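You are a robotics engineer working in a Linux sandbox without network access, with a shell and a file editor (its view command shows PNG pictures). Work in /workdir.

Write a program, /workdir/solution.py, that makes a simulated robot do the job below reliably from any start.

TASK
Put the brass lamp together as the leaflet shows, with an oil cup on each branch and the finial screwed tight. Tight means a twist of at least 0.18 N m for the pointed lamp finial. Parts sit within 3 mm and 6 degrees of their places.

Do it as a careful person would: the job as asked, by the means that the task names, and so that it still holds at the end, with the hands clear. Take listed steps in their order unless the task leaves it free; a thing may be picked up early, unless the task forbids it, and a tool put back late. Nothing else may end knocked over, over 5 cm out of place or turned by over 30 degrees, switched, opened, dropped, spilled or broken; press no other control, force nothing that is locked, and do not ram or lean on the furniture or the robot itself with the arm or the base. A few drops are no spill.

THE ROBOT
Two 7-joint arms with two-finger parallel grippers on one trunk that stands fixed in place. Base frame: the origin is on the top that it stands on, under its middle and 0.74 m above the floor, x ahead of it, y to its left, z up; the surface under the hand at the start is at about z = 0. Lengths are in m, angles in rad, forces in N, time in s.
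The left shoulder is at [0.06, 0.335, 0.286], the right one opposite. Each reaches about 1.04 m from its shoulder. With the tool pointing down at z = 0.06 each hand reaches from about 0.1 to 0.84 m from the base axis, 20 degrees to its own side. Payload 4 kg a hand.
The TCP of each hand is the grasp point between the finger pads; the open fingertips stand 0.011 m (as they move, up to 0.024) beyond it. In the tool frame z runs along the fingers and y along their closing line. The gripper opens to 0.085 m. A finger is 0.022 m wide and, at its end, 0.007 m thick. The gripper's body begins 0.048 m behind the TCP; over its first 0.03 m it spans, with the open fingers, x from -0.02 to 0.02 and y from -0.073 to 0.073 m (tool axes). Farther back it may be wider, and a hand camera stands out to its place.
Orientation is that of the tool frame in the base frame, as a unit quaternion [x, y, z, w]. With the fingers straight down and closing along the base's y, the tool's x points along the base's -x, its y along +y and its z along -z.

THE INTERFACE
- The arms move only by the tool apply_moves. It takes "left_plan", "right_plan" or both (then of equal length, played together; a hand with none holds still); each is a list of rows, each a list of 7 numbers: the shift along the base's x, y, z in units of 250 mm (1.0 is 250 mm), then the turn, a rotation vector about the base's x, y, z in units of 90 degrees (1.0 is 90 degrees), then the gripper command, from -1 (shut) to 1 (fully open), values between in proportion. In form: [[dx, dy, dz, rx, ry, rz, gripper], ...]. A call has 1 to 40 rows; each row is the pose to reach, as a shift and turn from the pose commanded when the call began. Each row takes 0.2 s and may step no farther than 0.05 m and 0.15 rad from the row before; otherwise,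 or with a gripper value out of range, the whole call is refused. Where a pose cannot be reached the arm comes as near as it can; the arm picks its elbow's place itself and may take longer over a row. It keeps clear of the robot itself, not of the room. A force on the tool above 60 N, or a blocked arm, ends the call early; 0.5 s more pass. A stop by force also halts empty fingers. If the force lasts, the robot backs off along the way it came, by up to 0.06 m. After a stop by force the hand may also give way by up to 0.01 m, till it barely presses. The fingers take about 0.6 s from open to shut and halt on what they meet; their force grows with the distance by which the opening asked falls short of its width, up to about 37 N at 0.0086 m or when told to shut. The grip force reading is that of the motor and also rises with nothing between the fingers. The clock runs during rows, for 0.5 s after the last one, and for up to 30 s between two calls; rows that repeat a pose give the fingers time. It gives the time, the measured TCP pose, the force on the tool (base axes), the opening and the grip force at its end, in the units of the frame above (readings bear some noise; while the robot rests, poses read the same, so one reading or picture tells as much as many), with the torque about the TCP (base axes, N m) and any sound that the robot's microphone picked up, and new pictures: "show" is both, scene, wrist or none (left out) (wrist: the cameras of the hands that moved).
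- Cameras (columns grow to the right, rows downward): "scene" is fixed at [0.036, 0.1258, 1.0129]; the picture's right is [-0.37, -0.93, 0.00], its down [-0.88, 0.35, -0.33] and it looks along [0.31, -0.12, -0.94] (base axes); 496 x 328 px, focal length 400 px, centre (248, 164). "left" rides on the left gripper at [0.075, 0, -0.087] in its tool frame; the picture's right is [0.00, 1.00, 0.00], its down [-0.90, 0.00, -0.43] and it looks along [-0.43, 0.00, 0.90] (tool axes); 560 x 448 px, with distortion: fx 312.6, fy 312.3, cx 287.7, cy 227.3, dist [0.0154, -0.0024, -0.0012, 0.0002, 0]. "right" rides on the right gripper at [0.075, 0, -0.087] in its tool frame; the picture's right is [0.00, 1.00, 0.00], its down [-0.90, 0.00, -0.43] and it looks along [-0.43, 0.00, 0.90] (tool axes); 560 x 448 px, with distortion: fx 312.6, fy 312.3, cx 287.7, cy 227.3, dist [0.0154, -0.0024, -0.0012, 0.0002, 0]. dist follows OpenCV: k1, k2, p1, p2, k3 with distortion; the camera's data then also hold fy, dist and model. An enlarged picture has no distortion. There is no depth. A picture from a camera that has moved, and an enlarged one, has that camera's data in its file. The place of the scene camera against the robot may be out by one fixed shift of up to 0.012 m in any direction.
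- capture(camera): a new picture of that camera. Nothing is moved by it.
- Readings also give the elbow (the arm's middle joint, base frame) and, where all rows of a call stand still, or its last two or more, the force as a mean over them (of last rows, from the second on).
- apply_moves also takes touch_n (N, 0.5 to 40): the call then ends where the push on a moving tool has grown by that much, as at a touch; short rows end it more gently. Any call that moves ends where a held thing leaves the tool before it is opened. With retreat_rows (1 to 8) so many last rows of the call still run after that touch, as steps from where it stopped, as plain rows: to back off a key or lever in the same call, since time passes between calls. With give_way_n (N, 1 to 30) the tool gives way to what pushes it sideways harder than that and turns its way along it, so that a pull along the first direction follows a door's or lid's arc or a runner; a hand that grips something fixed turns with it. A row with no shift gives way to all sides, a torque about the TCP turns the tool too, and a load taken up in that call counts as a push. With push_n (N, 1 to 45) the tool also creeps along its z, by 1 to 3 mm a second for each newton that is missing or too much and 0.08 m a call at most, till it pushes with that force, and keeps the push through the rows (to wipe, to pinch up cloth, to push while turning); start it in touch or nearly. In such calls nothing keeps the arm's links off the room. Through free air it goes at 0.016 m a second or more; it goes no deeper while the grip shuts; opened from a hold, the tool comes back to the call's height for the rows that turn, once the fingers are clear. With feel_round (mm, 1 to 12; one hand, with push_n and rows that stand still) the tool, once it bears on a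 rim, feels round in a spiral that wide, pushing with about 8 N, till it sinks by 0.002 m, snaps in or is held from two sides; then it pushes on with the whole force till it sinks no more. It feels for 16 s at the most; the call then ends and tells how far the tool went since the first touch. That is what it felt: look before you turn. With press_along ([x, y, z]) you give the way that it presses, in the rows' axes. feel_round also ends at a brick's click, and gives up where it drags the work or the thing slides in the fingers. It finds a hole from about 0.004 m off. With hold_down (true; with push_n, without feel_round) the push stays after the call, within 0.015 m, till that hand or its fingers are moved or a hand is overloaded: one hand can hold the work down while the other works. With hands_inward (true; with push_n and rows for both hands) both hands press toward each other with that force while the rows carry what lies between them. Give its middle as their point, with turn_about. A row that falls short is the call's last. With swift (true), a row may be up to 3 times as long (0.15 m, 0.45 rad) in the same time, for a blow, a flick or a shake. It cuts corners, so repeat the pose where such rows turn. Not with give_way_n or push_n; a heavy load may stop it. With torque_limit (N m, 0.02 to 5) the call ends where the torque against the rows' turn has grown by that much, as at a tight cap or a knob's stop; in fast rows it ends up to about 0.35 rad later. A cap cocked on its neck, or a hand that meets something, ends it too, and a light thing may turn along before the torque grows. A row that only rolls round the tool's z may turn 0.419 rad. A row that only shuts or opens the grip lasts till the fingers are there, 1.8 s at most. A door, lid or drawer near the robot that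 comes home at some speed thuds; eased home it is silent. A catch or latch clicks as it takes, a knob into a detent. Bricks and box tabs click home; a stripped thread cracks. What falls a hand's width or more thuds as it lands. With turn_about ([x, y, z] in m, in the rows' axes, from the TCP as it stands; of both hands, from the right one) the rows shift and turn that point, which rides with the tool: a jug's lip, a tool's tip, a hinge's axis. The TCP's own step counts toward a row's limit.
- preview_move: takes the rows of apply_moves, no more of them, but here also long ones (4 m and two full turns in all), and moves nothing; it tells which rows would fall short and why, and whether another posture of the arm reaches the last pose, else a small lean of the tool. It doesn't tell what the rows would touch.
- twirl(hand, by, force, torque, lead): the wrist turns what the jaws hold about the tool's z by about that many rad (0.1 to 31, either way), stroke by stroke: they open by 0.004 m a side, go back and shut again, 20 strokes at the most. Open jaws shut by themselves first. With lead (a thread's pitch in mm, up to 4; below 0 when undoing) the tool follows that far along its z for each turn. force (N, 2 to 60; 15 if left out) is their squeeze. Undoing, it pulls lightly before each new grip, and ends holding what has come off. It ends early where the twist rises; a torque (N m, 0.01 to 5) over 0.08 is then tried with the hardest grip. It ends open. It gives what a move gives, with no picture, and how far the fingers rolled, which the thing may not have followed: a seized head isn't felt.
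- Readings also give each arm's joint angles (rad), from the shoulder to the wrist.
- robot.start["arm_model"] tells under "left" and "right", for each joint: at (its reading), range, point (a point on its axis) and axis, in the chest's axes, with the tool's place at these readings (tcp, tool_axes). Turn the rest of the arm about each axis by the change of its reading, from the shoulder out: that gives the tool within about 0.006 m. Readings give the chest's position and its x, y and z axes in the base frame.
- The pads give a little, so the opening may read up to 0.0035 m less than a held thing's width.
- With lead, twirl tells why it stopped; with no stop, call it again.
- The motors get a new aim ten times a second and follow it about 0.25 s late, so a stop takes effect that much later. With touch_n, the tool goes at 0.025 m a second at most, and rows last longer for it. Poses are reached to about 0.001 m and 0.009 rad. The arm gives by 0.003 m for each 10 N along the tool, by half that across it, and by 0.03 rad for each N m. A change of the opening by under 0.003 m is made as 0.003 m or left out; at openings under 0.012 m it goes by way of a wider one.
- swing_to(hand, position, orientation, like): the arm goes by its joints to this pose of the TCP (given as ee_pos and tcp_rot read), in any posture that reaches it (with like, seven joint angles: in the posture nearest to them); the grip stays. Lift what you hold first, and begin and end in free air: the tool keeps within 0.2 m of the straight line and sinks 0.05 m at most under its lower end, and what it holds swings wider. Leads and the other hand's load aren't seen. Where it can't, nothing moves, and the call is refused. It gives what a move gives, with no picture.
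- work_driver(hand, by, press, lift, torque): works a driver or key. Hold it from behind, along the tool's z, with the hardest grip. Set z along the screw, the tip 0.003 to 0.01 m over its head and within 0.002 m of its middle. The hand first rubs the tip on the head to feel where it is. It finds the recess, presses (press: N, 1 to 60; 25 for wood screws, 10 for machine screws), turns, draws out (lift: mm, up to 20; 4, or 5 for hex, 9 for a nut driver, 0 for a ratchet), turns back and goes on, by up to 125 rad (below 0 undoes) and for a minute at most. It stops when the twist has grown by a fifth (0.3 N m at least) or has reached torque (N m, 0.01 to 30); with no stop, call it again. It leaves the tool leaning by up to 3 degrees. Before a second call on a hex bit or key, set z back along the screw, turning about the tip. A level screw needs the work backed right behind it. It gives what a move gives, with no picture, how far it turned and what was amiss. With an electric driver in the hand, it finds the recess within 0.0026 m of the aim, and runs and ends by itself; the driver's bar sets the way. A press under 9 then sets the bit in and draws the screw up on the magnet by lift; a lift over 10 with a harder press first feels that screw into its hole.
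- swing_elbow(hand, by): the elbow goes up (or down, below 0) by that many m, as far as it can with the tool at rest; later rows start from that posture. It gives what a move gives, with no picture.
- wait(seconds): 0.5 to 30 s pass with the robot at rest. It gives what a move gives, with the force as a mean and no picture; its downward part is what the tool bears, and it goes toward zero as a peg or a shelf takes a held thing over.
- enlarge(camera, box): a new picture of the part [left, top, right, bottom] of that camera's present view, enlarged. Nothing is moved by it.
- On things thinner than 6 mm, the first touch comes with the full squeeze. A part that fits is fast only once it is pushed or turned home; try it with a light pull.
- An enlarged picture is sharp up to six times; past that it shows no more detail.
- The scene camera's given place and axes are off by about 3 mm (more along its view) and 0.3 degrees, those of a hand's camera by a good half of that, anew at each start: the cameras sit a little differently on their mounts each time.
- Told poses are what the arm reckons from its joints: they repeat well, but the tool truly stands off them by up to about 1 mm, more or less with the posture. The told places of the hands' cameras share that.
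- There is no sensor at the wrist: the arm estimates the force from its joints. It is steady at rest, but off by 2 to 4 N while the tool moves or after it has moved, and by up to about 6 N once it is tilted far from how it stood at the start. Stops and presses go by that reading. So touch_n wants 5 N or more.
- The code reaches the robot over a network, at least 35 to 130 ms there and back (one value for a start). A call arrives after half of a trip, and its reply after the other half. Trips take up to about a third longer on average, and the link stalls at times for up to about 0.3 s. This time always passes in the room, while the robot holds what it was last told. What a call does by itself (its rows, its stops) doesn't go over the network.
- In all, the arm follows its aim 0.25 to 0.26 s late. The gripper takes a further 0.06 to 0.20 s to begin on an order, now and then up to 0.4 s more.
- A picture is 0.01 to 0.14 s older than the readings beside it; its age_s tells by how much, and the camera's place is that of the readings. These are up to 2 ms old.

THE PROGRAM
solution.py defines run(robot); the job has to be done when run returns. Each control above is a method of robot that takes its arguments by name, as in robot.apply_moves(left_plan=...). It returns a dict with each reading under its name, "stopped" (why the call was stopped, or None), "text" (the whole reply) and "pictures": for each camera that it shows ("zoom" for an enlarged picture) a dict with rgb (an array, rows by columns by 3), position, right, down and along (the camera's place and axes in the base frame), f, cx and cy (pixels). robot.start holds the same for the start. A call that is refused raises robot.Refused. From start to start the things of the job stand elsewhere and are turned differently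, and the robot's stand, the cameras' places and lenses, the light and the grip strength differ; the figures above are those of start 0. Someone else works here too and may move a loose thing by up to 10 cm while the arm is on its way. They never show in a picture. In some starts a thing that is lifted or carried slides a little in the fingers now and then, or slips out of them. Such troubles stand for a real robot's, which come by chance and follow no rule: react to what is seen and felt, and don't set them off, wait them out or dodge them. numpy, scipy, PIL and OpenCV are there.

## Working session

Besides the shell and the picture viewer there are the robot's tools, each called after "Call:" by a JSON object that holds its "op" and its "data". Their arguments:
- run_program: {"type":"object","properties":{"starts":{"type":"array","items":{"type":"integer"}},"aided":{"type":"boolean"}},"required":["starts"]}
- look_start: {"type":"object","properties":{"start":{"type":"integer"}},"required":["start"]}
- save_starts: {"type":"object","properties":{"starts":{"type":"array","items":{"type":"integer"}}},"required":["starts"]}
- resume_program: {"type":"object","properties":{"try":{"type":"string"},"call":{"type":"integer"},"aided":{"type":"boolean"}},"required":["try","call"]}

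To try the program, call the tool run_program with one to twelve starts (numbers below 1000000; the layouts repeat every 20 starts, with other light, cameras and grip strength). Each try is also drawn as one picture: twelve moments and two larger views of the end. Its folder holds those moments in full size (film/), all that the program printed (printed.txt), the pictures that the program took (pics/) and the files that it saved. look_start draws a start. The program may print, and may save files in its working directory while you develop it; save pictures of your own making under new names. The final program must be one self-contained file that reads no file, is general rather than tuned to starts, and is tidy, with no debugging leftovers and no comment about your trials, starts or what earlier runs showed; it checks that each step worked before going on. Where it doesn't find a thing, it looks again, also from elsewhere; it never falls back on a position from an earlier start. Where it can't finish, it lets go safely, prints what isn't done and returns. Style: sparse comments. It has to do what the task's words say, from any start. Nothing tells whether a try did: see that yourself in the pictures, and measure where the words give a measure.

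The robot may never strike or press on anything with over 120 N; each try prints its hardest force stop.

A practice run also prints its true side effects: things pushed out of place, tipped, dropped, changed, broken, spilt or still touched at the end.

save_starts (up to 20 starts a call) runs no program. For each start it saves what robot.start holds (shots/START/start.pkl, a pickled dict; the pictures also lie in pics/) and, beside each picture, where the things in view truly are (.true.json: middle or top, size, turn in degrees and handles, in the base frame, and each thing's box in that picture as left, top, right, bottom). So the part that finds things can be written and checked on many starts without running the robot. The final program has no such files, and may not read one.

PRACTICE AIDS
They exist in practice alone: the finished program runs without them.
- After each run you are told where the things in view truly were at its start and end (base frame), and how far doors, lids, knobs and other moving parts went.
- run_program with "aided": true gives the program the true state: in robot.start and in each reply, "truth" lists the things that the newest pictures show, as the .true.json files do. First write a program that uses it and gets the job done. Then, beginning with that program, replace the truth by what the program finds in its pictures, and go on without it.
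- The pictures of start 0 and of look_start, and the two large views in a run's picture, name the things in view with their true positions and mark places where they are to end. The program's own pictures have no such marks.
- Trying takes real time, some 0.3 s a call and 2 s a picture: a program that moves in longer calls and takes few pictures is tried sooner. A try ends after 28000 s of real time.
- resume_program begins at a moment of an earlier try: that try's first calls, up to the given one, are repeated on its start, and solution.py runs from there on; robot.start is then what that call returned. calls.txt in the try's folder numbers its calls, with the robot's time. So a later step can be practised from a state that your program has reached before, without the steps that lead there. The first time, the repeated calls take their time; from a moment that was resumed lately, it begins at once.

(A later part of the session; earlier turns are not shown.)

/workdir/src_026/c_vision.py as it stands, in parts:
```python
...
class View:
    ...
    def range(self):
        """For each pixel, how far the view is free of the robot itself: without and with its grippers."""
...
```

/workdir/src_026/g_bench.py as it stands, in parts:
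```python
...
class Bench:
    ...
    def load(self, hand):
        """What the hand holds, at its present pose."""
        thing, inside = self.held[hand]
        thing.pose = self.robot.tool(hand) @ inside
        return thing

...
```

View /workdir/runs/026_start43/film.png

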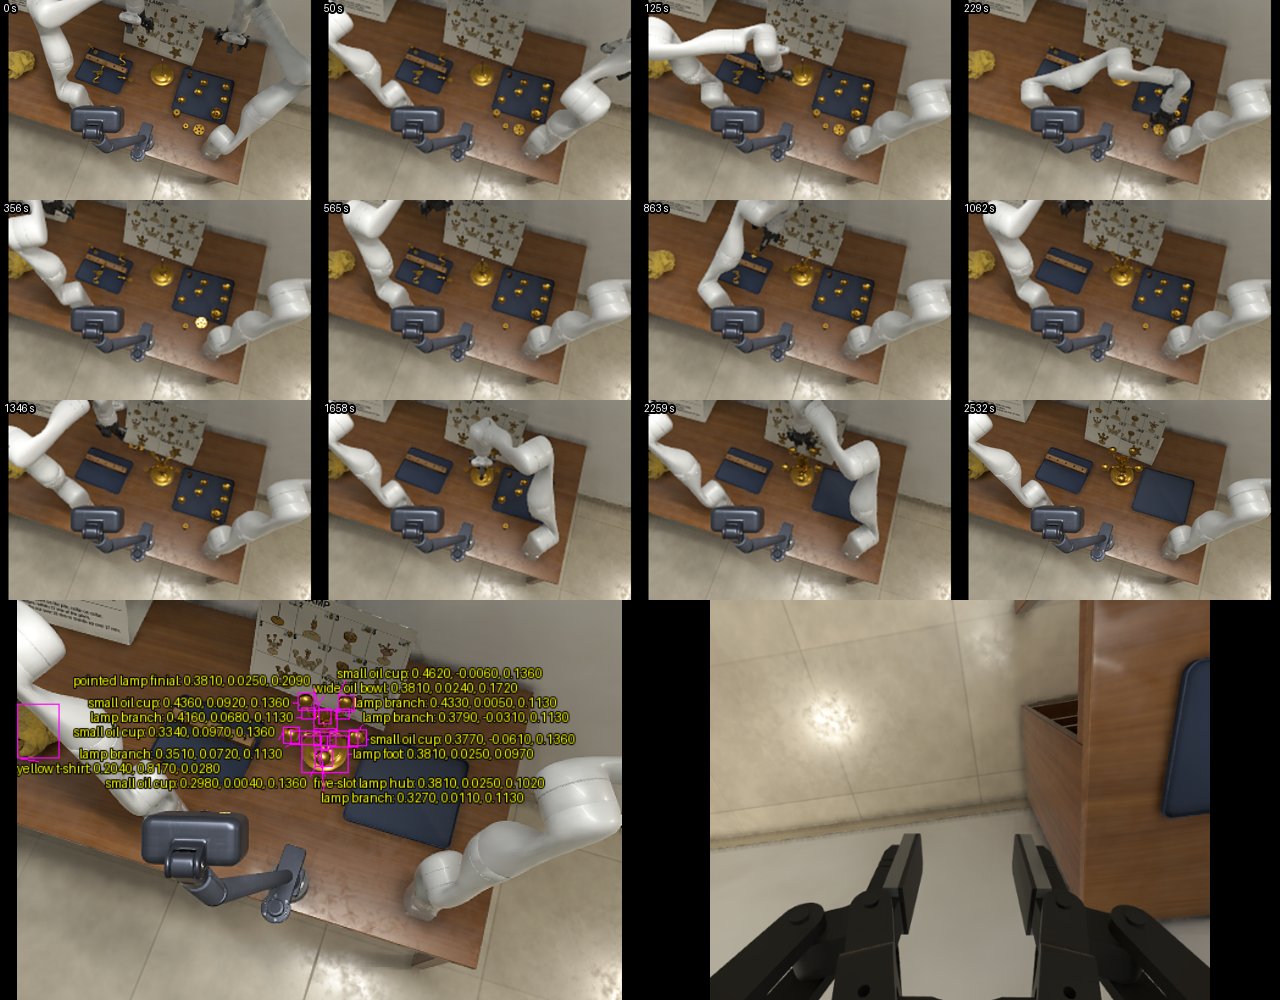

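Call:
{"op": "run_program", "data": {"starts": [45,46,47,48,49,51,52,53]}}

```text
start 45: the program ran to its end; ended at 1320 s after 909 calls; force stops 0; side effects: none; picture: runs/027_start45/film.png
truly, at the start (base frame, m): lamp foot middle [0.346, 0.052, 0.097], turned -5.0 degrees; thick lamp stem middle [0.107, -0.141, 0.028], turned 108.0 degrees; five-slot lamp hub middle [0.26, -0.211, 0.014], turned 170.0 degrees; slim lamp stem middle [0.118, -0.24, 0.025], turned -53.0 degrees; wide oil bowl middle [0.264, -0.316, 0.014], turned 11.0 degrees; lamp branch middle [0.218, 0.349, 0.025], turned -70.0 degrees; small oil cup middle [0.333, -0.192, 0.018], turned -90.0 degrees; lamp branch middle [0.204, 0.23, 0.012], turned 137.0 degrees; small oil cup middle [0.353, -0.279, 0.018], turned 89.0 degrees; lamp branch middle [0.294, 0.457, 0.018], turned 99.0 degrees; small oil cup middle [0.333, -0.332, 0.018], turned -90.0 degrees; lamp branch middle [0.3, 0.233, 0.013], turned -72.0 degrees; small oil cup middle [0.307, -0.101, 0.018], turned -111.0 degrees; lamp branch middle [0.413, 0.287, 0.018], turned 11.0 degrees; small oil cup middle [0.427, -0.062, 0.014], turned 23.0 degrees; pointed lamp finial middle [0.425, -0.268, 0.019], turned 92.0 degrees
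truly, at the end (base frame, m): lamp foot middle [0.346, 0.052, 0.097], turned -5.0 degrees; five-slot lamp hub middle [0.345, 0.051, 0.102], turned 161.0 degrees; wide oil bowl middle [0.346, 0.052, 0.172], turned -6.0 degrees; lamp branch middle [0.3, 0.019, 0.113], turned -145.0 degrees; small oil cup middle [0.371, -0.031, 0.136], turned -72.0 degrees; lamp branch middle [0.3, 0.084, 0.113], turned 143.0 degrees; small oil cup middle [0.275, 0.001, 0.136], turned 49.0 degrees; lamp branch middle [0.363, 0.104, 0.113], turned 71.0 degrees; small oil cup middle [0.276, 0.102, 0.136], turned -126.0 degrees; lamp branch middle [0.362, -0.002, 0.113], turned -73.0 degrees; small oil cup middle [0.373, 0.132, 0.136], turned -70.0 degrees; lamp branch middle [0.401, 0.051, 0.113], turned -1.0 degrees; small oil cup middle [0.431, 0.05, 0.136], turned 37.0 degrees; pointed lamp finial middle [0.346, 0.052, 0.209], turned -61.0 degrees; yellow t-shirt middle [0.204, 0.817, 0.028], its own corners (two of the hem, then the upper outer ends) [[0.181, 0.766, 0.001], [0.126, 0.868, 0.002], [0.122, 0.861, 0.002], [0.251, 0.793, 0.001]], the middle of its top edge [0.262, 0.865, 0.005], 19% lying open
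The lamp is together and the finial is tight.

start 46: the program ran to its end; ended at 1647 s after 1170 calls; force stops 0; side effects: none; picture: runs/027_start46/film.png
truly, at the start (base frame, m): lamp foot middle [0.345, -0.028, 0.097], turned 77.0 degrees; thick lamp stem middle [0.146, -0.333, 0.028], turned 105.0 degrees; five-slot lamp hub middle [0.111, -0.215, 0.01], turned 109.0 degrees; slim lamp stem middle [0.368, -0.217, 0.029], turned 141.0 degrees; wide oil bowl middle [0.248, -0.412, 0.014], turned -90.0 degrees; lamp branch middle [0.423, 0.182, 0.016], turned -91.0 degrees; small oil cup middle [0.257, -0.309, 0.018], turned 5.0 degrees; lamp branch middle [0.371, 0.363, 0.027], turned 103.0 degrees; small oil cup middle [0.34, -0.335, 0.018], turned -11.0 degrees; small oil cup middle [0.333, -0.432, 0.018], turned -90.0 degrees; lamp branch middle [0.216, 0.203, 0.019], turned 4.0 degrees; small oil cup middle [0.409, -0.268, 0.018], turned -5.0 degrees; lamp branch middle [0.394, 0.268, 0.017], turned 28.0 degrees; small oil cup middle [0.428, -0.414, 0.018], turned -73.0 degrees; pointed lamp finial middle [0.205, -0.157, 0.015], turned 105.0 degrees; lamp leaflet middle [0.593, -0.074, 0.133], turned -85.0 degrees
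truly, at the end (base frame, m): lamp foot middle [0.345, -0.028, 0.097], turned 77.0 degrees; thick lamp stem middle [0.344, -0.028, 0.064], turned 136.0 degrees; five-slot lamp hub middle [0.344, -0.029, 0.102], turned 120.0 degrees; slim lamp stem middle [0.345, -0.029, 0.137], turned 170.0 degrees; wide oil bowl middle [0.345, -0.028, 0.172], turned -105.0 degrees; lamp branch middle [0.392, -0.001, 0.113], turned 30.0 degrees; small oil cup middle [0.327, 0.056, 0.136], turned -18.0 degrees; lamp branch middle [0.333, 0.026, 0.113], turned 102.0 degrees; small oil cup middle [0.259, -0.019, 0.136], turned -18.0 degrees; lamp branch middle [0.321, -0.079, 0.113], turned -114.0 degrees; small oil cup middle [0.309, -0.107, 0.136], turned -25.0 degrees; lamp branch middle [0.385, -0.066, 0.113], turned -42.0 degrees; small oil cup middle [0.408, -0.087, 0.136], turned -12.0 degrees; lamp branch middle [0.289, -0.022, 0.113], turned 174.0 degrees; small oil cup middle [0.419, 0.014, 0.136], turned -68.0 degrees; pointed lamp finial middle [0.345, -0.028, 0.209], turned 117.0 degrees
Setback: the fingers missed the branch.
Setback: the fingers missed the cup.
The lamp is together and the finial is tight.

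start 47: the program ran to its end; ended at 1476 s after 1041 calls; force stops 0; side effects: none; picture: runs/027_start47/film.png
truly, at the start (base frame, m): lamp foot middle [0.368, 0.091, 0.097], turned -98.0 degrees; thick lamp stem middle [0.132, -0.183, 0.028], turned 150.0 degrees; five-slot lamp hub middle [0.248, -0.212, 0.014], turned -90.0 degrees; slim lamp stem middle [0.319, -0.202, 0.029], turned 163.0 degrees; wide oil bowl middle [0.248, -0.312, 0.014], turned -90.0 degrees; lamp branch middle [0.264, 0.453, 0.014], turned -62.0 degrees; small oil cup middle [0.254, -0.126, 0.018], turned 64.0 degrees; lamp branch middle [0.307, 0.378, 0.035], turned 180.0 degrees; small oil cup middle [0.319, -0.254, 0.018], turned -80.0 degrees; lamp branch middle [0.203, 0.329, 0.012], turned 142.0 degrees; small oil cup middle [0.333, -0.332, 0.018], turned -90.0 degrees; lamp branch middle [0.262, 0.226, 0.021], turned 145.0 degrees; small oil cup middle [0.249, -0.061, 0.014], turned -97.0 degrees; lamp branch middle [0.377, 0.263, 0.021], turned 92.0 degrees; small oil cup middle [0.393, -0.183, 0.018], turned -71.0 degrees; pointed lamp finial middle [0.361, -0.048, 0.015], turned 49.0 degrees
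truly, at the end (base frame, m): lamp foot middle [0.368, 0.091, 0.097], turned -98.0 degrees; thick lamp stem middle [0.368, 0.092, 0.064], turned -176.0 degrees; five-slot lamp hub middle [0.367, 0.091, 0.102], turned -95.0 degrees; slim lamp stem middle [0.368, 0.092, 0.137], turned 121.0 degrees; wide oil bowl middle [0.368, 0.091, 0.172], turned -119.0 degrees; lamp branch middle [0.415, 0.119, 0.113], turned 31.0 degrees; small oil cup middle [0.282, 0.099, 0.136], turned 46.0 degrees; lamp branch middle [0.355, 0.145, 0.113], turned 103.0 degrees; small oil cup middle [0.442, 0.135, 0.136], turned 24.0 degrees; lamp branch middle [0.345, 0.04, 0.113], turned -113.0 degrees; small oil cup middle [0.333, 0.012, 0.136], turned -83.0 degrees; lamp branch middle [0.312, 0.096, 0.113], turned 175.0 degrees; small oil cup middle [0.348, 0.175, 0.136], turned -149.0 degrees; lamp branch middle [0.41, 0.054, 0.113], turned -41.0 degrees; small oil cup middle [0.432, 0.034, 0.136], turned -64.0 degrees; pointed lamp finial middle [0.368, 0.091, 0.209], turned -86.0 degrees
Setback: the fingers missed the branch.
The lamp is together and the finial is tight.

start 48: the program ran to its end; ended at 1763 s after 1270 calls; force stops 0; side effects: none; picture: runs/027_start48/film.png
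truly, at the start (base frame, m): lamp foot middle [0.374, 0.072, 0.097], turned 102.0 degrees; thick lamp stem middle [0.28, -0.139, 0.032], turned -84.0 degrees; five-slot lamp hub middle [0.236, -0.214, 0.014], turned -102.0 degrees; slim lamp stem middle [0.362, -0.126, 0.029], turned 139.0 degrees; wide oil bowl middle [0.248, -0.312, 0.014], turned -90.0 degrees; lamp branch middle [0.193, 0.197, 0.009], turned -39.0 degrees; small oil cup middle [0.361, -0.187, 0.018], turned 81.0 degrees; lamp branch middle [0.409, 0.47, 0.009], turned 135.0 degrees; small oil cup middle [0.129, -0.182, 0.014], turned -59.0 degrees; lamp branch middle [0.207, 0.352, 0.018], turned 176.0 degrees; small oil cup middle [0.333, -0.332, 0.018], turned -90.0 degrees; lamp branch middle [0.302, 0.285, 0.035], turned 179.0 degrees; small oil cup middle [0.433, -0.232, 0.018], turned 57.0 degrees; lamp branch middle [0.216, 0.428, 0.027], turned 117.0 degrees; small oil cup middle [0.393, -0.31, 0.018], turned 179.0 degrees; pointed lamp finial middle [0.425, -0.149, 0.019], turned -62.0 degrees
truly, at the end (base frame, m): lamp foot middle [0.374, 0.072, 0.097], turned 102.0 degrees; thick lamp stem middle [0.373, 0.072, 0.064], turned -83.0 degrees; five-slot lamp hub middle [0.373, 0.072, 0.102], turned -142.0 degrees; slim lamp stem middle [0.374, 0.072, 0.137], turned 124.0 degrees; wide oil bowl middle [0.373, 0.072, 0.172], turned -91.0 degrees; lamp branch middle [0.404, 0.118, 0.113], turned 56.0 degrees; small oil cup middle [0.456, 0.048, 0.136], turned 18.0 degrees; lamp branch middle [0.375, 0.016, 0.113], turned -88.0 degrees; small oil cup middle [0.42, 0.144, 0.136], turned 31.0 degrees; lamp branch middle [0.338, 0.116, 0.113], turned 128.0 degrees; small oil cup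 middle [0.319, 0.139, 0.136], turned -112.0 degrees; lamp branch middle [0.321, 0.052, 0.113], turned -160.0 degrees; small oil cup middle [0.376, -0.014, 0.136], turned 104.0 degrees; lamp branch middle [0.427, 0.057, 0.113], turned -16.0 degrees; small oil cup middle [0.292, 0.042, 0.136], turned -144.0 degrees; pointed lamp finial middle [0.374, 0.072, 0.209], turned 60.0 degrees
Setback: the branch does not go on.
Setback: the branch cannot be fitted with this grip.
Setback: the branch cannot be fitted with this grip.
The lamp is together and the finial is tight.

start 49: the program ran to its end; ended at 2481 s after 1769 calls; force stops 0; side effects: none; picture: runs/027_start49/film.png
truly, at the start (base frame, m): lamp foot middle [0.379, 0.059, 0.097], turned -15.0 degrees; thick lamp stem middle [0.248, -0.122, 0.032], turned -90.0 degrees; five-slot lamp hub middle [0.158, -0.199, 0.01], turned -137.0 degrees; slim lamp stem middle [0.131, -0.283, 0.025], turned -19.0 degrees; wide oil bowl middle [0.248, -0.312, 0.014], turned -90.0 degrees; lamp branch middle [0.271, 0.251, 0.013], turned -115.0 degrees; small oil cup middle [0.31, -0.178, 0.018], turned 163.0 degrees; lamp branch middle [0.304, 0.362, 0.021], turned 95.0 degrees; small oil cup middle [0.333, -0.262, 0.018], turned -90.0 degrees; lamp branch middle [0.417, 0.282, 0.013], turned -20.0 degrees; small oil cup middle [0.333, -0.332, 0.018], turned -90.0 degrees; lamp branch middle [0.414, 0.204, 0.017], turned -154.0 degrees; small oil cup middle [0.442, -0.21, 0.018], turned 31.0 degrees; lamp branch middle [0.216, 0.231, 0.014], turned 33.0 degrees; small oil cup middle [0.418, -0.302, 0.018], turned -90.0 degrees; pointed lamp finial middle [0.366, -0.05, 0.015], turned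 66.0 degrees
truly, at the end (base frame, m): lamp foot middle [0.379, 0.059, 0.097], turned -15.0 degrees; five-slot lamp hub middle [0.378, 0.059, 0.102], turned -124.0 degrees; wide oil bowl middle [0.379, 0.059, 0.172], turned -31.0 degrees; lamp branch middle [0.394, 0.113, 0.113], turned 74.0 degrees; small oil cup middle [0.464, 0.062, 0.136], turned -155.0 degrees; lamp branch middle [0.398, 0.007, 0.113], turned -70.0 degrees; small oil cup middle [0.31, 0.006, 0.136], turned -82.0 degrees; lamp branch middle [0.434, 0.061, 0.113], turned 2.0 degrees; small oil cup middle [0.306, 0.107, 0.136], turned -79.0 degrees; lamp branch middle [0.335, 0.025, 0.113], turned -142.0 degrees; small oil cup middle [0.402, 0.142, 0.136], turned 78.0 degrees; lamp branch middle [0.332, 0.09, 0.113], turned 146.0 degrees; small oil cup middle [0.408, -0.021, 0.136], turned -25.0 degrees; pointed lamp finial middle [0.379, 0.059, 0.209], turned -19.0 degrees; yellow t-shirt middle [0.204, 0.817, 0.028], its own corners (two of the hem, then the upper outer ends) [[0.181, 0.766, 0.001], [0.126, 0.868, 0.002], [0.122, 0.861, 0.002], [0.251, 0.793, 0.001]], the middle of its top edge [0.262, 0.865, 0.005], 19% lying open
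Setback: the fingers missed the branch.
Setback: the fingers missed the branch.
Setback: the left arm was stopped on its way (the held thing left the tool).
Setback: the branch has slipped out of the left hand.
Setback: the left hand fell short of its goal (the held thing left the tool).
Setback: the branch has slipped out of the left hand.
Setback: the fingers missed the branch.
Setback: the right hand fell short of its goal (the held thing left the tool).
Setback: the finial has slipped out of the right hand.
The lamp is together and the finial is tight.

start 51: the program ran to its end; ended at 1787 s after 1234 calls; force stops 0; side effects: none; picture: runs/027_start51/film.png
truly, at the start (base frame, m): lamp foot middle [0.251, -0.048, 0.097], turned 55.0 degrees; thick lamp stem middle [0.248, -0.222, 0.032], turned -90.0 degrees; five-slot lamp hub middle [0.138, -0.214, 0.01], turned -109.0 degrees; slim lamp stem middle [0.295, -0.218, 0.029], turned -113.0 degrees; wide oil bowl middle [0.248, -0.412, 0.014], turned -90.0 degrees; lamp branch middle [0.294, 0.362, 0.019], turned -97.0 degrees; small oil cup middle [0.328, -0.327, 0.018], turned -36.0 degrees; lamp branch middle [0.385, 0.212, 0.013], turned 94.0 degrees; small oil cup middle [0.258, -0.331, 0.018], turned 84.0 degrees; lamp branch middle [0.225, 0.275, 0.014], turned 25.0 degrees; small oil cup middle [0.333, -0.432, 0.018], turned -90.0 degrees; lamp branch middle [0.414, 0.1, 0.017], turned 23.0 degrees; small oil cup middle [0.449, -0.339, 0.018], turned 147.0 degrees; lamp branch middle [0.194, 0.098, 0.009], turned -57.0 degrees; small oil cup middle [0.418, -0.402, 0.018], turned -90.0 degrees; pointed lamp finial middle [0.338, -0.2, 0.019], turned -164.0 degrees
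truly, at the end (base frame, m): lamp foot middle [0.251, -0.048, 0.097], turned 55.0 degrees; thick lamp stem middle [0.251, -0.047, 0.064], turned -89.0 degrees; five-slot lamp hub middle [0.25, -0.048, 0.102], turned -96.0 degrees; slim lamp stem middle [0.251, -0.047, 0.137], turned -114.0 degrees; wide oil bowl middle [0.251, -0.047, 0.172], turned -106.0 degrees; lamp branch middle [0.292, -0.086, 0.113], turned -42.0 degrees; small oil cup middle [0.216, -0.126, 0.136], turned -42.0 degrees; lamp branch middle [0.239, 0.006, 0.113], turned 102.0 degrees; small oil cup middle [0.165, -0.039, 0.136], turned 82.0 degrees; lamp branch middle [0.228, -0.099, 0.113], turned -114.0 degrees; small oil cup middle [0.233, 0.036, 0.136], turned -78.0 degrees; lamp branch middle [0.299, -0.021, 0.113], turned 30.0 degrees; small oil cup middle [0.314, -0.106, 0.136], turned 149.0 degrees; lamp branch middle [0.195, -0.042, 0.113], turned 174.0 degrees; small oil cup middle [0.326, -0.005, 0.136], turned -45.0 degrees; pointed lamp finial middle [0.251, -0.048, 0.209], turned -76.0 degrees
Setback: the fingers met something on their way to the branch.
Setback: the fingers missed the branch.
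Setback: the fingers missed the branch.
The lamp is together and the finial is tight.

start 52: the program ran to its end; ended at 1299 s after 915 calls; force stops 0; side effects: none; picture: runs/027_start52/film.png
truly, at the start (base frame, m): lamp foot middle [0.329, -0.005, 0.097], turned -161.0 degrees; thick lamp stem middle [0.3, -0.18, 0.032], turned -127.0 degrees; five-slot lamp hub middle [0.209, -0.28, 0.014], turned -22.0 degrees; slim lamp stem middle [0.31, -0.237, 0.029], turned -32.0 degrees; wide oil bowl middle [0.198, -0.362, 0.014], turned -90.0 degrees; lamp branch middle [0.365, 0.271, 0.027], turned -83.0 degrees; small oil cup middle [0.06, -0.202, 0.014], turned 151.0 degrees; lamp branch middle [0.381, 0.158, 0.009], turned -139.0 degrees; small oil cup middle [0.283, -0.312, 0.018], turned -90.0 degrees; lamp branch middle [0.183, 0.222, 0.021], turned 81.0 degrees; small oil cup middle [0.283, -0.382, 0.018], turned -90.0 degrees; lamp branch middle [0.229, 0.298, 0.013], turned -27.0 degrees; small oil cup middle [0.384, -0.265, 0.018], turned 106.0 degrees; lamp branch middle [0.258, 0.195, 0.035], turned -179.0 degrees; small oil cup middle [0.368, -0.352, 0.018], turned -90.0 degrees; pointed lamp finial middle [0.385, -0.153, 0.019], turned -99.0 degrees
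truly, at the end (base frame, m): lamp foot middle [0.329, -0.005, 0.097], turned -161.0 degrees; thick lamp stem middle [0.328, -0.004, 0.064], turned -126.0 degrees; five-slot lamp hub middle [0.329, -0.004, 0.102], turned -55.0 degrees; wide oil bowl middle [0.328, -0.005, 0.172], turned -91.0 degrees; lamp branch middle [0.345, -0.058, 0.113], turned -73.0 degrees; small oil cup middle [0.258, -0.053, 0.136], turned 166.0 degrees; lamp branch middle [0.384, -0.006, 0.113], turned -1.0 degrees; small oil cup middle [0.357, 0.077, 0.136], turned -95.0 degrees; lamp branch middle [0.347, 0.048, 0.113], turned 71.0 degrees; small oil cup middle [0.26, 0.048, 0.136], turned -112.0 degrees; lamp branch middle [0.283, -0.036, 0.113], turned -145.0 degrees; small oil cup middle [0.415, -0.006, 0.136], turned 99.0 degrees; lamp branch middle [0.284, 0.03, 0.113], turned 143.0 degrees; small oil cup middle [0.353, -0.087, 0.136], turned -44.0 degrees; pointed lamp finial middle [0.329, -0.005, 0.209], turned 61.0 degrees
The lamp is together and the finial is tight.

start 53: the program ran to its end; ended at 3840 s after 2586 calls; force stops 0; side effects: lp finial on the floor; picture: runs/027_start53/film.png
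truly, at the start (base frame, m): lamp foot middle [0.301, -0.164, 0.097], turned -143.0 degrees; thick lamp stem middle [0.195, -0.497, 0.032], turned -96.0 degrees; slim lamp stem middle [0.232, -0.43, 0.029], turned 10.0 degrees; wide oil bowl middle [0.198, -0.562, 0.014], turned -90.0 degrees; lamp branch middle [0.186, 0.086, 0.021], turned -91.0 degrees; small oil cup middle [0.305, -0.47, 0.018], turned 58.0 degrees; lamp branch middle [0.24, 0.066, 0.013], turned -97.0 degrees; lamp branch middle [0.175, 0.21, 0.018], turned 120.0 degrees; lamp branch middle [0.343, -0.014, 0.021], turned -82.0 degrees; small oil cup middle [0.243, -0.309, 0.014], turned -103.0 degrees; lamp branch middle [0.359, 0.076, 0.019], turned 162.0 degrees; small oil cup middle [0.39, -0.562, 0.018], turned 155.0 degrees; pointed lamp finial middle [0.189, -0.307, 0.015], turned -13.0 degrees; lamp leaflet middle [0.54, -0.323, 0.133], turned -93.0 degrees; brass parts tray middle [0.283, -0.472, 0.007], turned -90.0 degrees; branch tray middle [0.259, 0.077, 0.017], turned -90.0 degrees
truly, at the end (base frame, m): lamp foot middle [0.301, -0.164, 0.097], turned -143.0 degrees; five-slot lamp hub middle [0.3, -0.164, 0.102], turned 131.0 degrees; wide oil bowl middle [0.301, -0.164, 0.172], turned -105.0 degrees; lamp branch middle [0.342, -0.127, 0.113], turned 42.0 degrees; small oil cup middle [0.365, -0.107, 0.136], turned 52.0 degrees; lamp branch middle [0.245, -0.169, 0.113], turned -175.0 degrees; small oil cup middle [0.266, -0.085, 0.136], turned -144.0 degrees; lamp branch middle [0.288, -0.218, 0.113], turned -102.0 degrees; small oil cup middle [0.281, -0.248, 0.136], turned -102.0 degrees; lamp branch middle [0.348, -0.192, 0.113], turned -31.0 degrees; small oil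 cup middle [0.215, -0.172, 0.136], turned -94.0 degrees; lamp branch middle [0.278, -0.113, 0.113], turned 113.0 degrees; small oil cup middle [0.374, -0.207, 0.136], turned 157.0 degrees; yellow t-shirt middle [0.154, 0.567, 0.028], its own corners (two of the hem, then the upper outer ends) [[0.131, 0.516, 0.001], [0.076, 0.618, 0.002], [0.072, 0.611, 0.002], [0.201, 0.543, 0.001]], the middle of its top edge [0.212, 0.615, 0.005], 19% lying open; brass parts tray middle [0.284, -0.472, 0.007], turned -90.0 degrees; folding card middle [0.582, 0.638, 0.133], turned -90.0 degrees
Setback: the right hand fell short of its goal (the held thing left the tool).
Setback: the branch has slipped out of the right hand.
Setback: the left arm was stopped on its way (the held thing left the tool).
Setback: the finial has slipped out of the left hand.
Setback: no finial is to be seen.
Setback: no finial is to be seen.
Setback: no finial is to be seen.
Setback: no finial is to be seen.
Setback: no finial is to be seen.
Setback: no finial is to be seen.
Setback: no finial is to be seen.
Setback: no finial is to be seen.
Setback: no finial is to be seen.
Setback: no finial is to be seen.
Setback: no finial is to be seen.
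Setback: no finial is to be seen.
Setback: no finial is to be seen.
Setback: no finial is to be seen.
Setback: no finial is to be seen.
Setback: no finial is to be seen.
Setback: no finial is to be seen.
Setback: no finial is to be seen.
Setback: no finial is to be seen.
Setback: no finial is to be seen.
Setback: no finial is to be seen.
Setback: no finial is to be seen.
Not done: finial not fitted, finial not tight.
```

```bash
cd /workdir; ls runs/027_start53 runs/027_start53/film; head -3 runs/027_start53/calls.txt; python - <<'E'
import json,glob,numpy as np
d='runs/027_start53'
L=[l.split() for l in open(d+'/calls.txt')]
E=[int(l[0]) for l in L if l[-1]=='enlarge']; T={int(l[0]):l[1] for l in L}
fs=sorted(glob.glob(d+'/pics/*_zoom.png'),key=lambda f:int(f.split('/')[-1].split('_')[0]))
print(len(E),len(fs))
for n,f in zip(E,fs):
    if 1230<float(T[n])<1800:
        j=json.load(open(f[:-3]+'json')); print(n,T[n],f.split('/')[-1],np.round(j['position'],2),np.round(j['along'],2),round(j['f']),end=' | ' if n%2 else '\n')
E
```

```text
runs/027_start53:
calls.txt
film
film.png
pics
printed.txt
solution.py

runs/027_start53/film:
00_0s.png
01_73s.png
02_188s.png
03_377s.png
04_725s.png
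05_1004s.png
06_1239s.png
07_1689s.png
08_2306s.png
09_2837s.png
10_3311s.png
11_3840s.png
1 0.8 s apply_moves
2 2.0 s apply_moves
3 2.1 s enlarge
800 800
970 1234.3 1027_zoom.png [ 0.36 -0.08  0.44] [-0.35  0.   -0.94] 547
973 1237.2 1030_zoom.png [ 0.4  -0.16  0.44] [-0.35  0.   -0.94] 599 | 976 1239.7 1034_zoom.png [ 0.36 -0.24  0.44] [-0.36  0.   -0.93] 547
979 1242.9 1037_zoom.png [ 0.32 -0.16  0.44] [-0.35  0.   -0.94] 549 | 983 1253.2 1041_zoom.png [ 0.38 -0.5   0.44] [-0.35 -0.   -0.94] 1873 | 984 1253.3 1042_zoom.png [ 0.38 -0.5   0.44] [-0.35 -0.   -0.94] 1900
988 1260.6 1046_zoom.png [ 0.38 -0.08  0.44] [-0.36  0.   -0.93] 1896
991 1264.5 1049_zoom.png [ 0.38 -0.29  0.44] [-0.34 -0.   -0.94] 1895 | 992 1264.6 1050_zoom.png [ 0.38 -0.29  0.44] [-0.34 -0.   -0.94] 1895
999 1278.7 1057_zoom.png [0.45 0.24 0.44] [-0.35 -0.   -0.94] 313 | 1002 1282.3 1060_zoom.png [0.45 0.05 0.44] [-0.35  0.   -0.94] 313
1005 1285.3 1063_zoom.png [0.29 0.05 0.44] [-0.35  0.   -0.94] 313 | 1008 1289.1 1066_zoom.png [0.31 0.24 0.44] [-0.35 -0.   -0.94] 313
1012 1295.3 1070_zoom.png [0.29 0.43 0.44] [-0.35  0.   -0.94] 313
1015 1298.2 1073_zoom.png [0.45 0.43 0.44] [-0.35  0.   -0.94] 313 | 1021 1307.6 1080_zoom.png [ 0.45 -0.34  0.44] [-0.35  0.   -0.94] 313 | 1025 1312.8 1084_zoom.png [ 0.45 -0.13  0.44] [-0.35  0.   -0.93] 313 | 1028 1316.0 1087_zoom.png [ 0.29 -0.13  0.44] [-0.36 -0.   -0.93] 313
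1032 1321.7 1091_zoom.png [ 0.31 -0.34  0.44] [-0.35  0.   -0.94] 313
1035 1326.0 1094_zoom.png [ 0.29 -0.55  0.44] [-0.35 -0.   -0.94] 313 | 1038 1329.8 1097_zoom.png [ 0.45 -0.55  0.44] [-0.35  0.   -0.94] 313
1043 1351.7 1102_zoom.png [ 0.36 -0.08  0.44] [-0.35  0.   -0.94] 547 | 1046 1354.6 1105_zoom.png [ 0.4  -0.16  0.44] [-0.35  0.   -0.94] 599
1049 1357.2 1108_zoom.png [ 0.36 -0.24  0.44] [-0.35  0.   -0.94] 547 | 1052 1360.3 1111_zoom.png [ 0.32 -0.16  0.44] [-0.35  0.   -0.94] 548
1056 1370.5 1115_zoom.png [ 0.45 -0.55  0.44] [-0.35  0.   -0.94] 1889
1060 1376.8 1120_zoom.png [ 0.45 -0.13  0.44] [-0.35  0.01 -0.94] 1865
1061 1376.9 1121_zoom.png [ 0.45 -0.13  0.44] [-0.35  0.01 -0.94] 1890 | 1064 1380.7 1124_zoom.png [ 0.45 -0.34  0.44] [-0.36 -0.01 -0.93] 1868
1065 1380.8 1125_zoom.png [ 0.45 -0.34  0.44] [-0.36 -0.01 -0.93] 1893 | 1071 1392.3 1131_zoom.png [0.45 0.05 0.44] [-0.35 -0.   -0.94] 1867 | 1075 1399.3 1135_zoom.png [0.41 0.23 0.44] [-0.35  0.   -0.94] 313 | 1078 1402.7 1138_zoom.png [0.41 0.04 0.44] [-0.35  0.   -0.94] 313
1081 1405.8 1141_zoom.png [0.25 0.04 0.44] [-0.35  0.   -0.94] 313 | 1084 1409.4 1144_zoom.png [0.27 0.23 0.44] [-0.36  0.   -0.93] 313
1088 1416.2 1148_zoom.png [0.25 0.42 0.44] [-0.35  0.   -0.94] 313
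1091 1419.4 1151_zoom.png [0.41 0.42 0.44] [-0.35 -0.   -0.94] 313 | 1097 1428.8 1157_zoom.png [ 0.41 -0.34  0.44] [-0.35 -0.   -0.94] 313 | 1100 1432.8 1160_zoom.png [ 0.41 -0.14  0.44] [-0.35  0.   -0.94] 313
1103 1435.9 1163_zoom.png [ 0.25 -0.13  0.44] [-0.35 -0.   -0.94] 313 | 1106 1439.1 1166_zoom.png [ 0.27 -0.35  0.44] [-0.33  0.12 -0.94] 313
1110 1446.2 1171_zoom.png [ 0.25 -0.56  0.44] [-0.35  0.   -0.94] 313
1113 1449.6 1174_zoom.png [ 0.41 -0.56  0.44] [-0.35  0.   -0.94] 313 | 1119 1474.1 1180_zoom.png [ 0.36 -0.08  0.44] [-0.35  0.   -0.94] 547 | 1122 1477.0 1183_zoom.png [ 0.4  -0.16  0.44] [-0.35  0.   -0.94] 599
1125 1479.6 1186_zoom.png [ 0.36 -0.24  0.44] [-0.35  0.   -0.94] 549 | 1128 1482.7 1189_zoom.png [ 0.32 -0.16  0.44] [-0.35  0.   -0.94] 550
1132 1493.3 1193_zoom.png [ 0.41 -0.56  0.44] [-0.35  0.   -0.94] 1873
1136 1500.1 1197_zoom.png [ 0.41 -0.14  0.44] [-0.34  0.01 -0.94] 1891
1137 1500.2 1198_zoom.png [ 0.41 -0.14  0.44] [-0.34  0.01 -0.94] 1877 | 1140 1504.3 1201_zoom.png [ 0.41 -0.34  0.44] [-0.35  0.   -0.94] 1877
1141 1504.4 1202_zoom.png [ 0.41 -0.34  0.44] [-0.35  0.   -0.94] 1875 | 1147 1515.3 1208_zoom.png [0.41 0.04 0.44] [-0.35  0.   -0.94] 1871 | 1151 1523.1 1213_zoom.png [0.4  0.28 0.44] [-0.35  0.   -0.94] 313 | 1154 1526.8 1216_zoom.png [0.4  0.09 0.44] [-0.35  0.   -0.94] 313
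1157 1530.5 1219_zoom.png [0.24 0.09 0.44] [-0.35  0.   -0.94] 313 | 1160 1534.4 1222_zoom.png [0.26 0.28 0.44] [-0.35  0.   -0.94] 313
1164 1541.0 1226_zoom.png [0.24 0.47 0.44] [-0.35 -0.01 -0.94] 313
1167 1544.0 1229_zoom.png [0.4  0.47 0.44] [-0.35 -0.   -0.94] 313 | 1173 1553.8 1235_zoom.png [ 0.4  -0.3   0.44] [-0.35  0.01 -0.94] 313 | 1176 1557.8 1238_zoom.png [ 0.4  -0.09  0.44] [-0.35 -0.   -0.94] 313
1179 1561.5 1241_zoom.png [ 0.24 -0.09  0.44] [-0.35 -0.01 -0.94] 313 | 1182 1565.7 1244_zoom.png [ 0.26 -0.3   0.44] [-0.35 -0.   -0.94] 313
1186 1571.9 1248_zoom.png [ 0.24 -0.51  0.44] [-0.35 -0.   -0.94] 313
1189 1574.9 1251_zoom.png [ 0.4  -0.51  0.44] [-0.35  0.01 -0.94] 313 | 1194 1598.4 1256_zoom.png [ 0.36 -0.08  0.44] [-0.36 -0.   -0.93] 547
1197 1601.2 1259_zoom.png [ 0.4  -0.17  0.44] [-0.35  0.   -0.94] 596 | 1200 1603.9 1263_zoom.png [ 0.36 -0.24  0.44] [-0.19  0.   -0.98] 565
1203 1607.9 1266_zoom.png [ 0.32 -0.16  0.44] [-0.33  0.12 -0.94] 554 | 1208 1620.1 1271_zoom.png [ 0.4  -0.51  0.44] [-0.35  0.   -0.94] 1829
1209 1620.2 1272_zoom.png [ 0.4  -0.51  0.44] [-0.35  0.   -0.94] 1898 | 1213 1627.0 1276_zoom.png [ 0.4  -0.09  0.44] [-0.35 -0.   -0.94] 1877 | 1216 1631.0 1279_zoom.png [ 0.4  -0.3   0.44] [-0.35  0.   -0.94] 1829
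1217 1631.1 1280_zoom.png [ 0.4  -0.3   0.44] [-0.35  0.   -0.94] 1893 | 1224 1644.6 1287_zoom.png [0.46 0.31 0.44] [-0.35 -0.   -0.94] 313
1228 1649.4 1291_zoom.png [0.46 0.12 0.44] [-0.35  0.   -0.94] 313
1231 1652.4 1294_zoom.png [0.3  0.12 0.44] [-0.35 -0.   -0.94] 313 | 1235 1657.6 1298_zoom.png [0.32 0.31 0.44] [-0.35  0.   -0.94] 313 | 1239 1662.7 1302_zoom.png [0.3  0.5  0.44] [-0.36 -0.   -0.93] 313 | 1242 1665.7 1305_zoom.png [0.46 0.5  0.44] [-0.35  0.   -0.94] 313
1248 1675.2 1311_zoom.png [ 0.46 -0.27  0.44] [-0.35  0.   -0.94] 313
1252 1680.0 1315_zoom.png [ 0.46 -0.06  0.44] [-0.35  0.01 -0.94] 313
1255 1683.0 1318_zoom.png [ 0.3  -0.06  0.44] [-0.35  0.   -0.94] 313 | 1258 1687.1 1321_zoom.png [ 0.32 -0.27  0.44] [-0.35  0.   -0.94] 313
1261 1690.4 1325_zoom.png [ 0.3  -0.48  0.44] [-0.33  0.12 -0.93] 313 | 1264 1693.5 1328_zoom.png [ 0.46 -0.48  0.44] [-0.33  0.12 -0.94] 313
1269 1717.0 1333_zoom.png [ 0.36 -0.08  0.44] [-0.35  0.   -0.94] 547 | 1272 1719.9 1336_zoom.png [ 0.4  -0.16  0.44] [-0.35 -0.01 -0.94] 599
1275 1722.6 1339_zoom.png [ 0.36 -0.24  0.44] [-0.33  0.12 -0.94] 580 | 1278 1725.5 1342_zoom.png [ 0.32 -0.16  0.44] [-0.18  0.   -0.98] 542
1282 1735.5 1346_zoom.png [ 0.46 -0.48  0.44] [-0.36  0.   -0.93] 1867
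1283 1735.7 1347_zoom.png [ 0.46 -0.48  0.44] [-0.36  0.   -0.93] 1867 | 1287 1741.9 1351_zoom.png [ 0.46 -0.06  0.44] [-0.34  0.   -0.94] 1867 | 1290 1745.4 1354_zoom.png [ 0.46 -0.27  0.44] [-0.35 -0.   -0.94] 1865
1291 1745.5 1355_zoom.png [ 0.46 -0.27  0.44] [-0.35 -0.   -0.94] 1888 | 1298 1759.6 1362_zoom.png [0.39 0.28 0.44] [-0.51 -0.   -0.86] 313
1301 1763.5 1365_zoom.png [0.39 0.09 0.44] [-0.35  0.   -0.94] 313 | 1304 1767.0 1368_zoom.png [0.23 0.09 0.44] [-0.35  0.   -0.94] 313
1307 1770.6 1371_zoom.png [0.25 0.28 0.44] [-0.35  0.   -0.94] 313 | 1311 1777.5 1375_zoom.png [0.23 0.47 0.44] [-0.35  0.   -0.94] 313 | 1314 1780.6 1379_zoom.png [0.39 0.47 0.44] [-0.35  0.   -0.94] 313
1320 1790.1 1385_zoom.png [ 0.38 -0.3   0.44] [-0.35  0.   -0.94] 313
1323 1794.1 1388_zoom.png [ 0.38 -0.09  0.44] [-0.35  0.   -0.94] 313 | 1326 1797.3 1391_zoom.png [ 0.22 -0.09  0.44] [-0.35  0.   -0.94] 313
```

View /workdir/runs/027_start53/film.png

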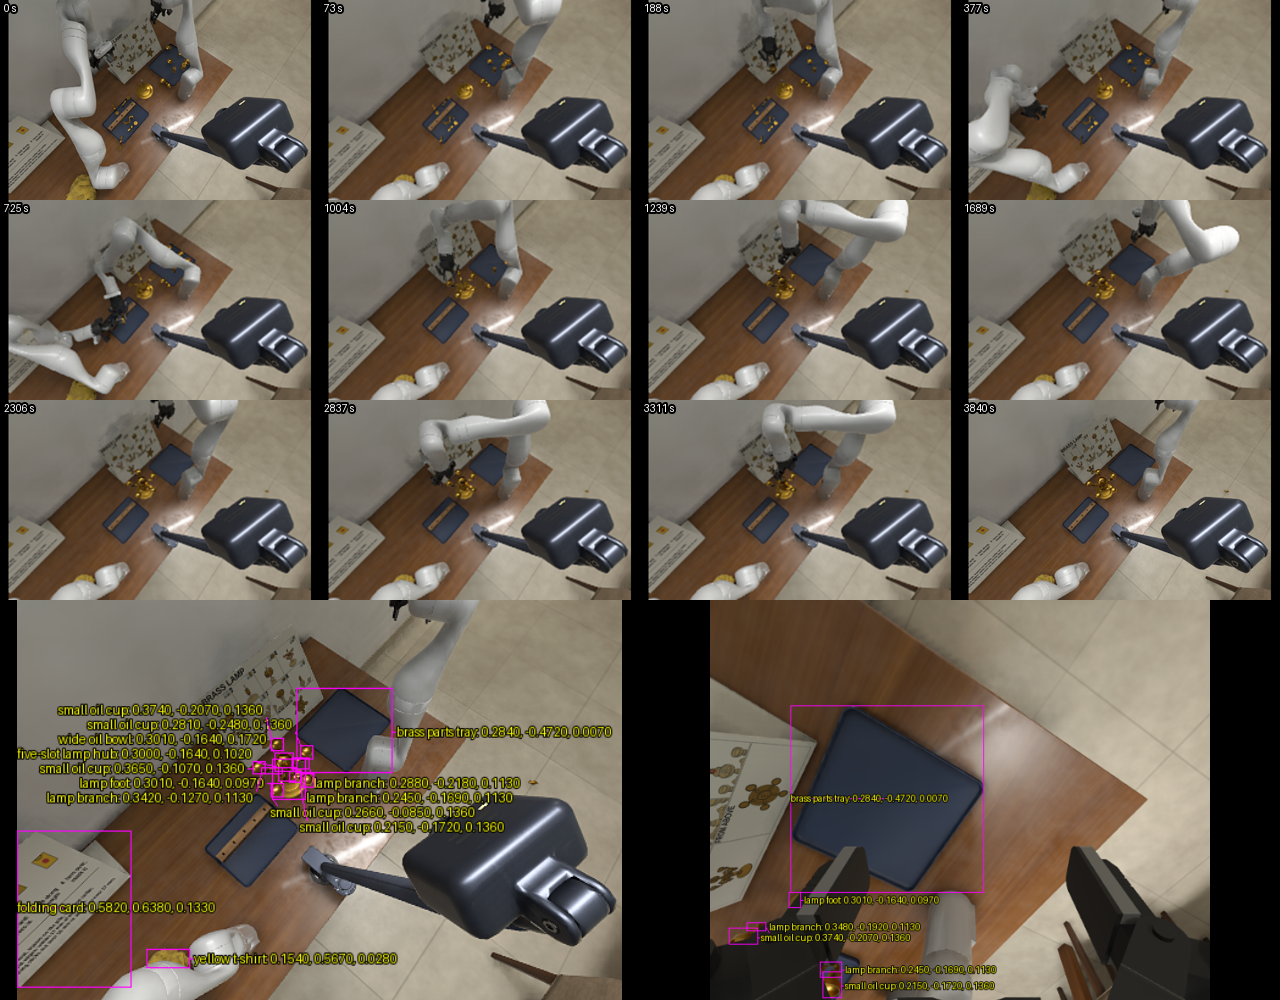

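```bash
cd /workdir && python - <<'E'
import json,glob,numpy as np,cv2
d='runs/027_start53'
L=[l.split() for l in open(d+'/calls.txt')]
E=[int(l[0]) for l in L if l[-1]=='enlarge']; T={int(l[0]):l[1] for l in L}
fs=sorted(glob.glob(d+'/pics/*_zoom.png'),key=lambda f:int(f.split('/')[-1].split('_')[0]))
P=dict(zip(E,fs)); ims=[]
for l in L:
    n=int(l[0])
    if 895<=n<=935:
        s=''
        if n in P:
            j=json.load(open(P[n][:-3]+'json')); s=f"{np.round(j['position'],2)} {np.round(j['along'],2)} {round(j['f'])}"
            im=cv2.resize(cv2.imread(P[n]),(336,269)); cv2.putText(im,str(n),(4,16),0,.6,(0,255,0),2); ims.append(im)
        print(*l,s)
while len(ims)%5: ims.append(ims[0]*0)
cv2.imwrite('tmp/a.png',np.vstack([np.hstack(ims[i:i+5]) for i in range(0,len(ims),5)]))
E
```

```text
895 1091.5 s apply_moves 
896 1092.8 s apply_moves 
897 1092.8 s enlarge [ 0.39 -0.23  0.31] [-0.69  0.18 -0.7 ] 426
898 1092.9 s enlarge [ 0.39 -0.23  0.31] [-0.69  0.18 -0.7 ] 1124
899 1094.3 s apply_moves 
900 1094.4 s enlarge [ 0.41 -0.15  0.31] [-0.69  0.18 -0.7 ] 457
901 1094.5 s enlarge [ 0.41 -0.15  0.31] [-0.69  0.18 -0.7 ] 1116
902 1117.2 s swing_to 
903 1120.0 s swing_to 
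904 1122.2 s apply_moves 
905 1124.7 s swing_to 
906 1126.8 s swing_to 
907 1129.1 s swing_to 
908 1131.5 s swing_to 
909 1132.5 s apply_moves 
910 1132.6 s enlarge [ 0.28 -0.33  0.25] [-0.3  0.3 -0.9] 1422
911 1133.8 s apply_moves 
912 1133.9 s enlarge [ 0.25 -0.36  0.22] [-0.3  0.3 -0.9] 1279
913 1135.2 s apply_moves 
914 1136.2 s apply_moves 
915 1137.3 s apply_moves 
916 1138.2 s apply_moves 
917 1140.8 s apply_moves 
918 1142.4 s apply_moves 
919 1143.8 s apply_moves 
920 1145.4 s apply_moves 
921 1145.5 s enlarge [ 0.24 -0.37  0.22] [-0.27  0.37 -0.89] 922
922 1148.5 s swing_to 
923 1150.3 s apply_moves 
924 1152.7 s swing_to 
925 1154.8 s swing_to 
926 1155.8 s apply_moves 
927 1155.9 s enlarge [0.38 0.29 0.44] [-0.35  0.01 -0.94] 313
928 1158.6 s swing_to 
929 1159.6 s apply_moves 
930 1159.7 s enlarge [0.38 0.1  0.44] [-0.35 -0.   -0.94] 313
931 1161.7 s swing_to 
932 1162.7 s apply_moves 
933 1162.8 s enlarge [0.22 0.1  0.44] [-0.35 -0.   -0.94] 313
934 1165.5 s swing_to 
935 1166.6 s apply_moves 
```

View /workdir/tmp/a.png

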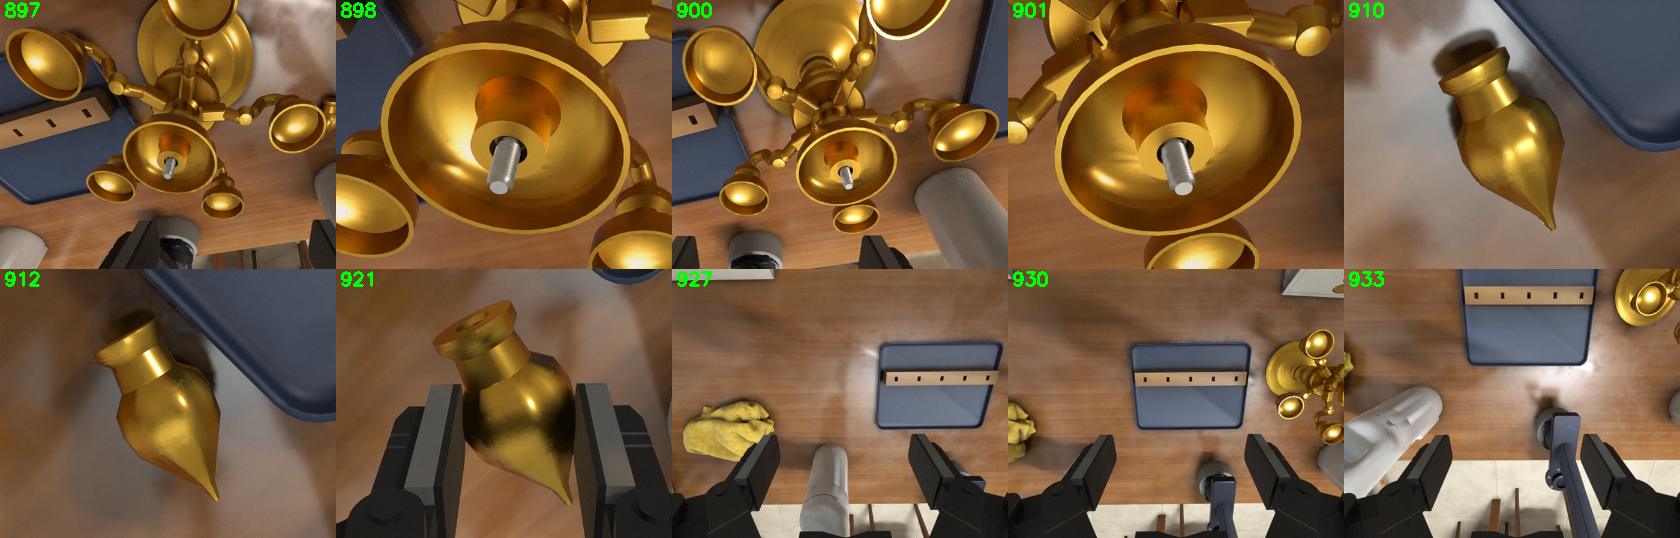

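```bash
cd /workdir && cp solution.py tmp/solution_026.py && cat > solution.py <<'E'
import numpy as np
def run(robot):
    s=robot.start
    print({k:s[k] for k in s if k.startswith('left') or k in('stopped','clock')})
    print(s['text'][:900])
E
cat tmp/cl.py; python - <<'E'
import json,glob,numpy as np,cv2
d='runs/027_start48'
L=[l.split() for l in open(d+'/calls.txt')]
E=[int(l[0]) for l in L if l[-1]=='enlarge']; T={int(l[0]):l[1] for l in L}
fs=sorted(glob.glob(d+'/pics/*_zoom.png'),key=lambda f:int(f.split('/')[-1].split('_')[0]))
P=dict(zip(E,fs)); run=0; last=None
seq=''.join({'enlarge':'e','apply_moves':'a','swing_to':'S','twirl':'T'}[l[-1]] for l in L)
import re
for m in re.finditer('[^S]{35,}',seq): print(m.start()+1,m.end(),T[m.start()+1],m.group())
E
```

```text
"""cl.py run_startN t0 t1 : close-ups of a final run"""
import cv2,glob,numpy as np,json,sys,os
os.chdir('/workdir/runs/'+sys.argv[1]); t0,t1=map(float,sys.argv[2:4]); n=int(sys.argv[4]) if len(sys.argv)>4 else 24
L=[l.split() for l in open('calls.txt')]
E=[(i,float(l[1])) for i,l in enumerate(L) if l[3]=='enlarge']
fs=sorted(glob.glob('pics/*_zoom.png'),key=lambda f:int(f[5:].split('_')[0])); ims=[]
for f,(i,t) in zip(fs,E):
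    j=json.load(open(f[:-3]+'json'))
    if t0<t<t1 and j['position'][2]<0.40:
        im=cv2.resize(cv2.imread(f),(200,160),interpolation=cv2.INTER_AREA); cv2.putText(im,f'{i+1} {t:.0f}s',(3,14),0,0.45,(0,255,0),1); ims.append(im)
print(len(ims)); ims=ims[:n]
ims+=[ims[0]*0]*(-len(ims)%6)
cv2.imwrite('/workdir/tmp/a.png',np.vstack([np.hstack(ims[k:k+6]) for k in range(0,len(ims),6)]))
297 358 381.1 aaeeaeeaeeaeeaaaaaaeaeaeeaaaaaaeaeeaeeeaaaaaaeaeaeeaaaaaaaeeaa
```

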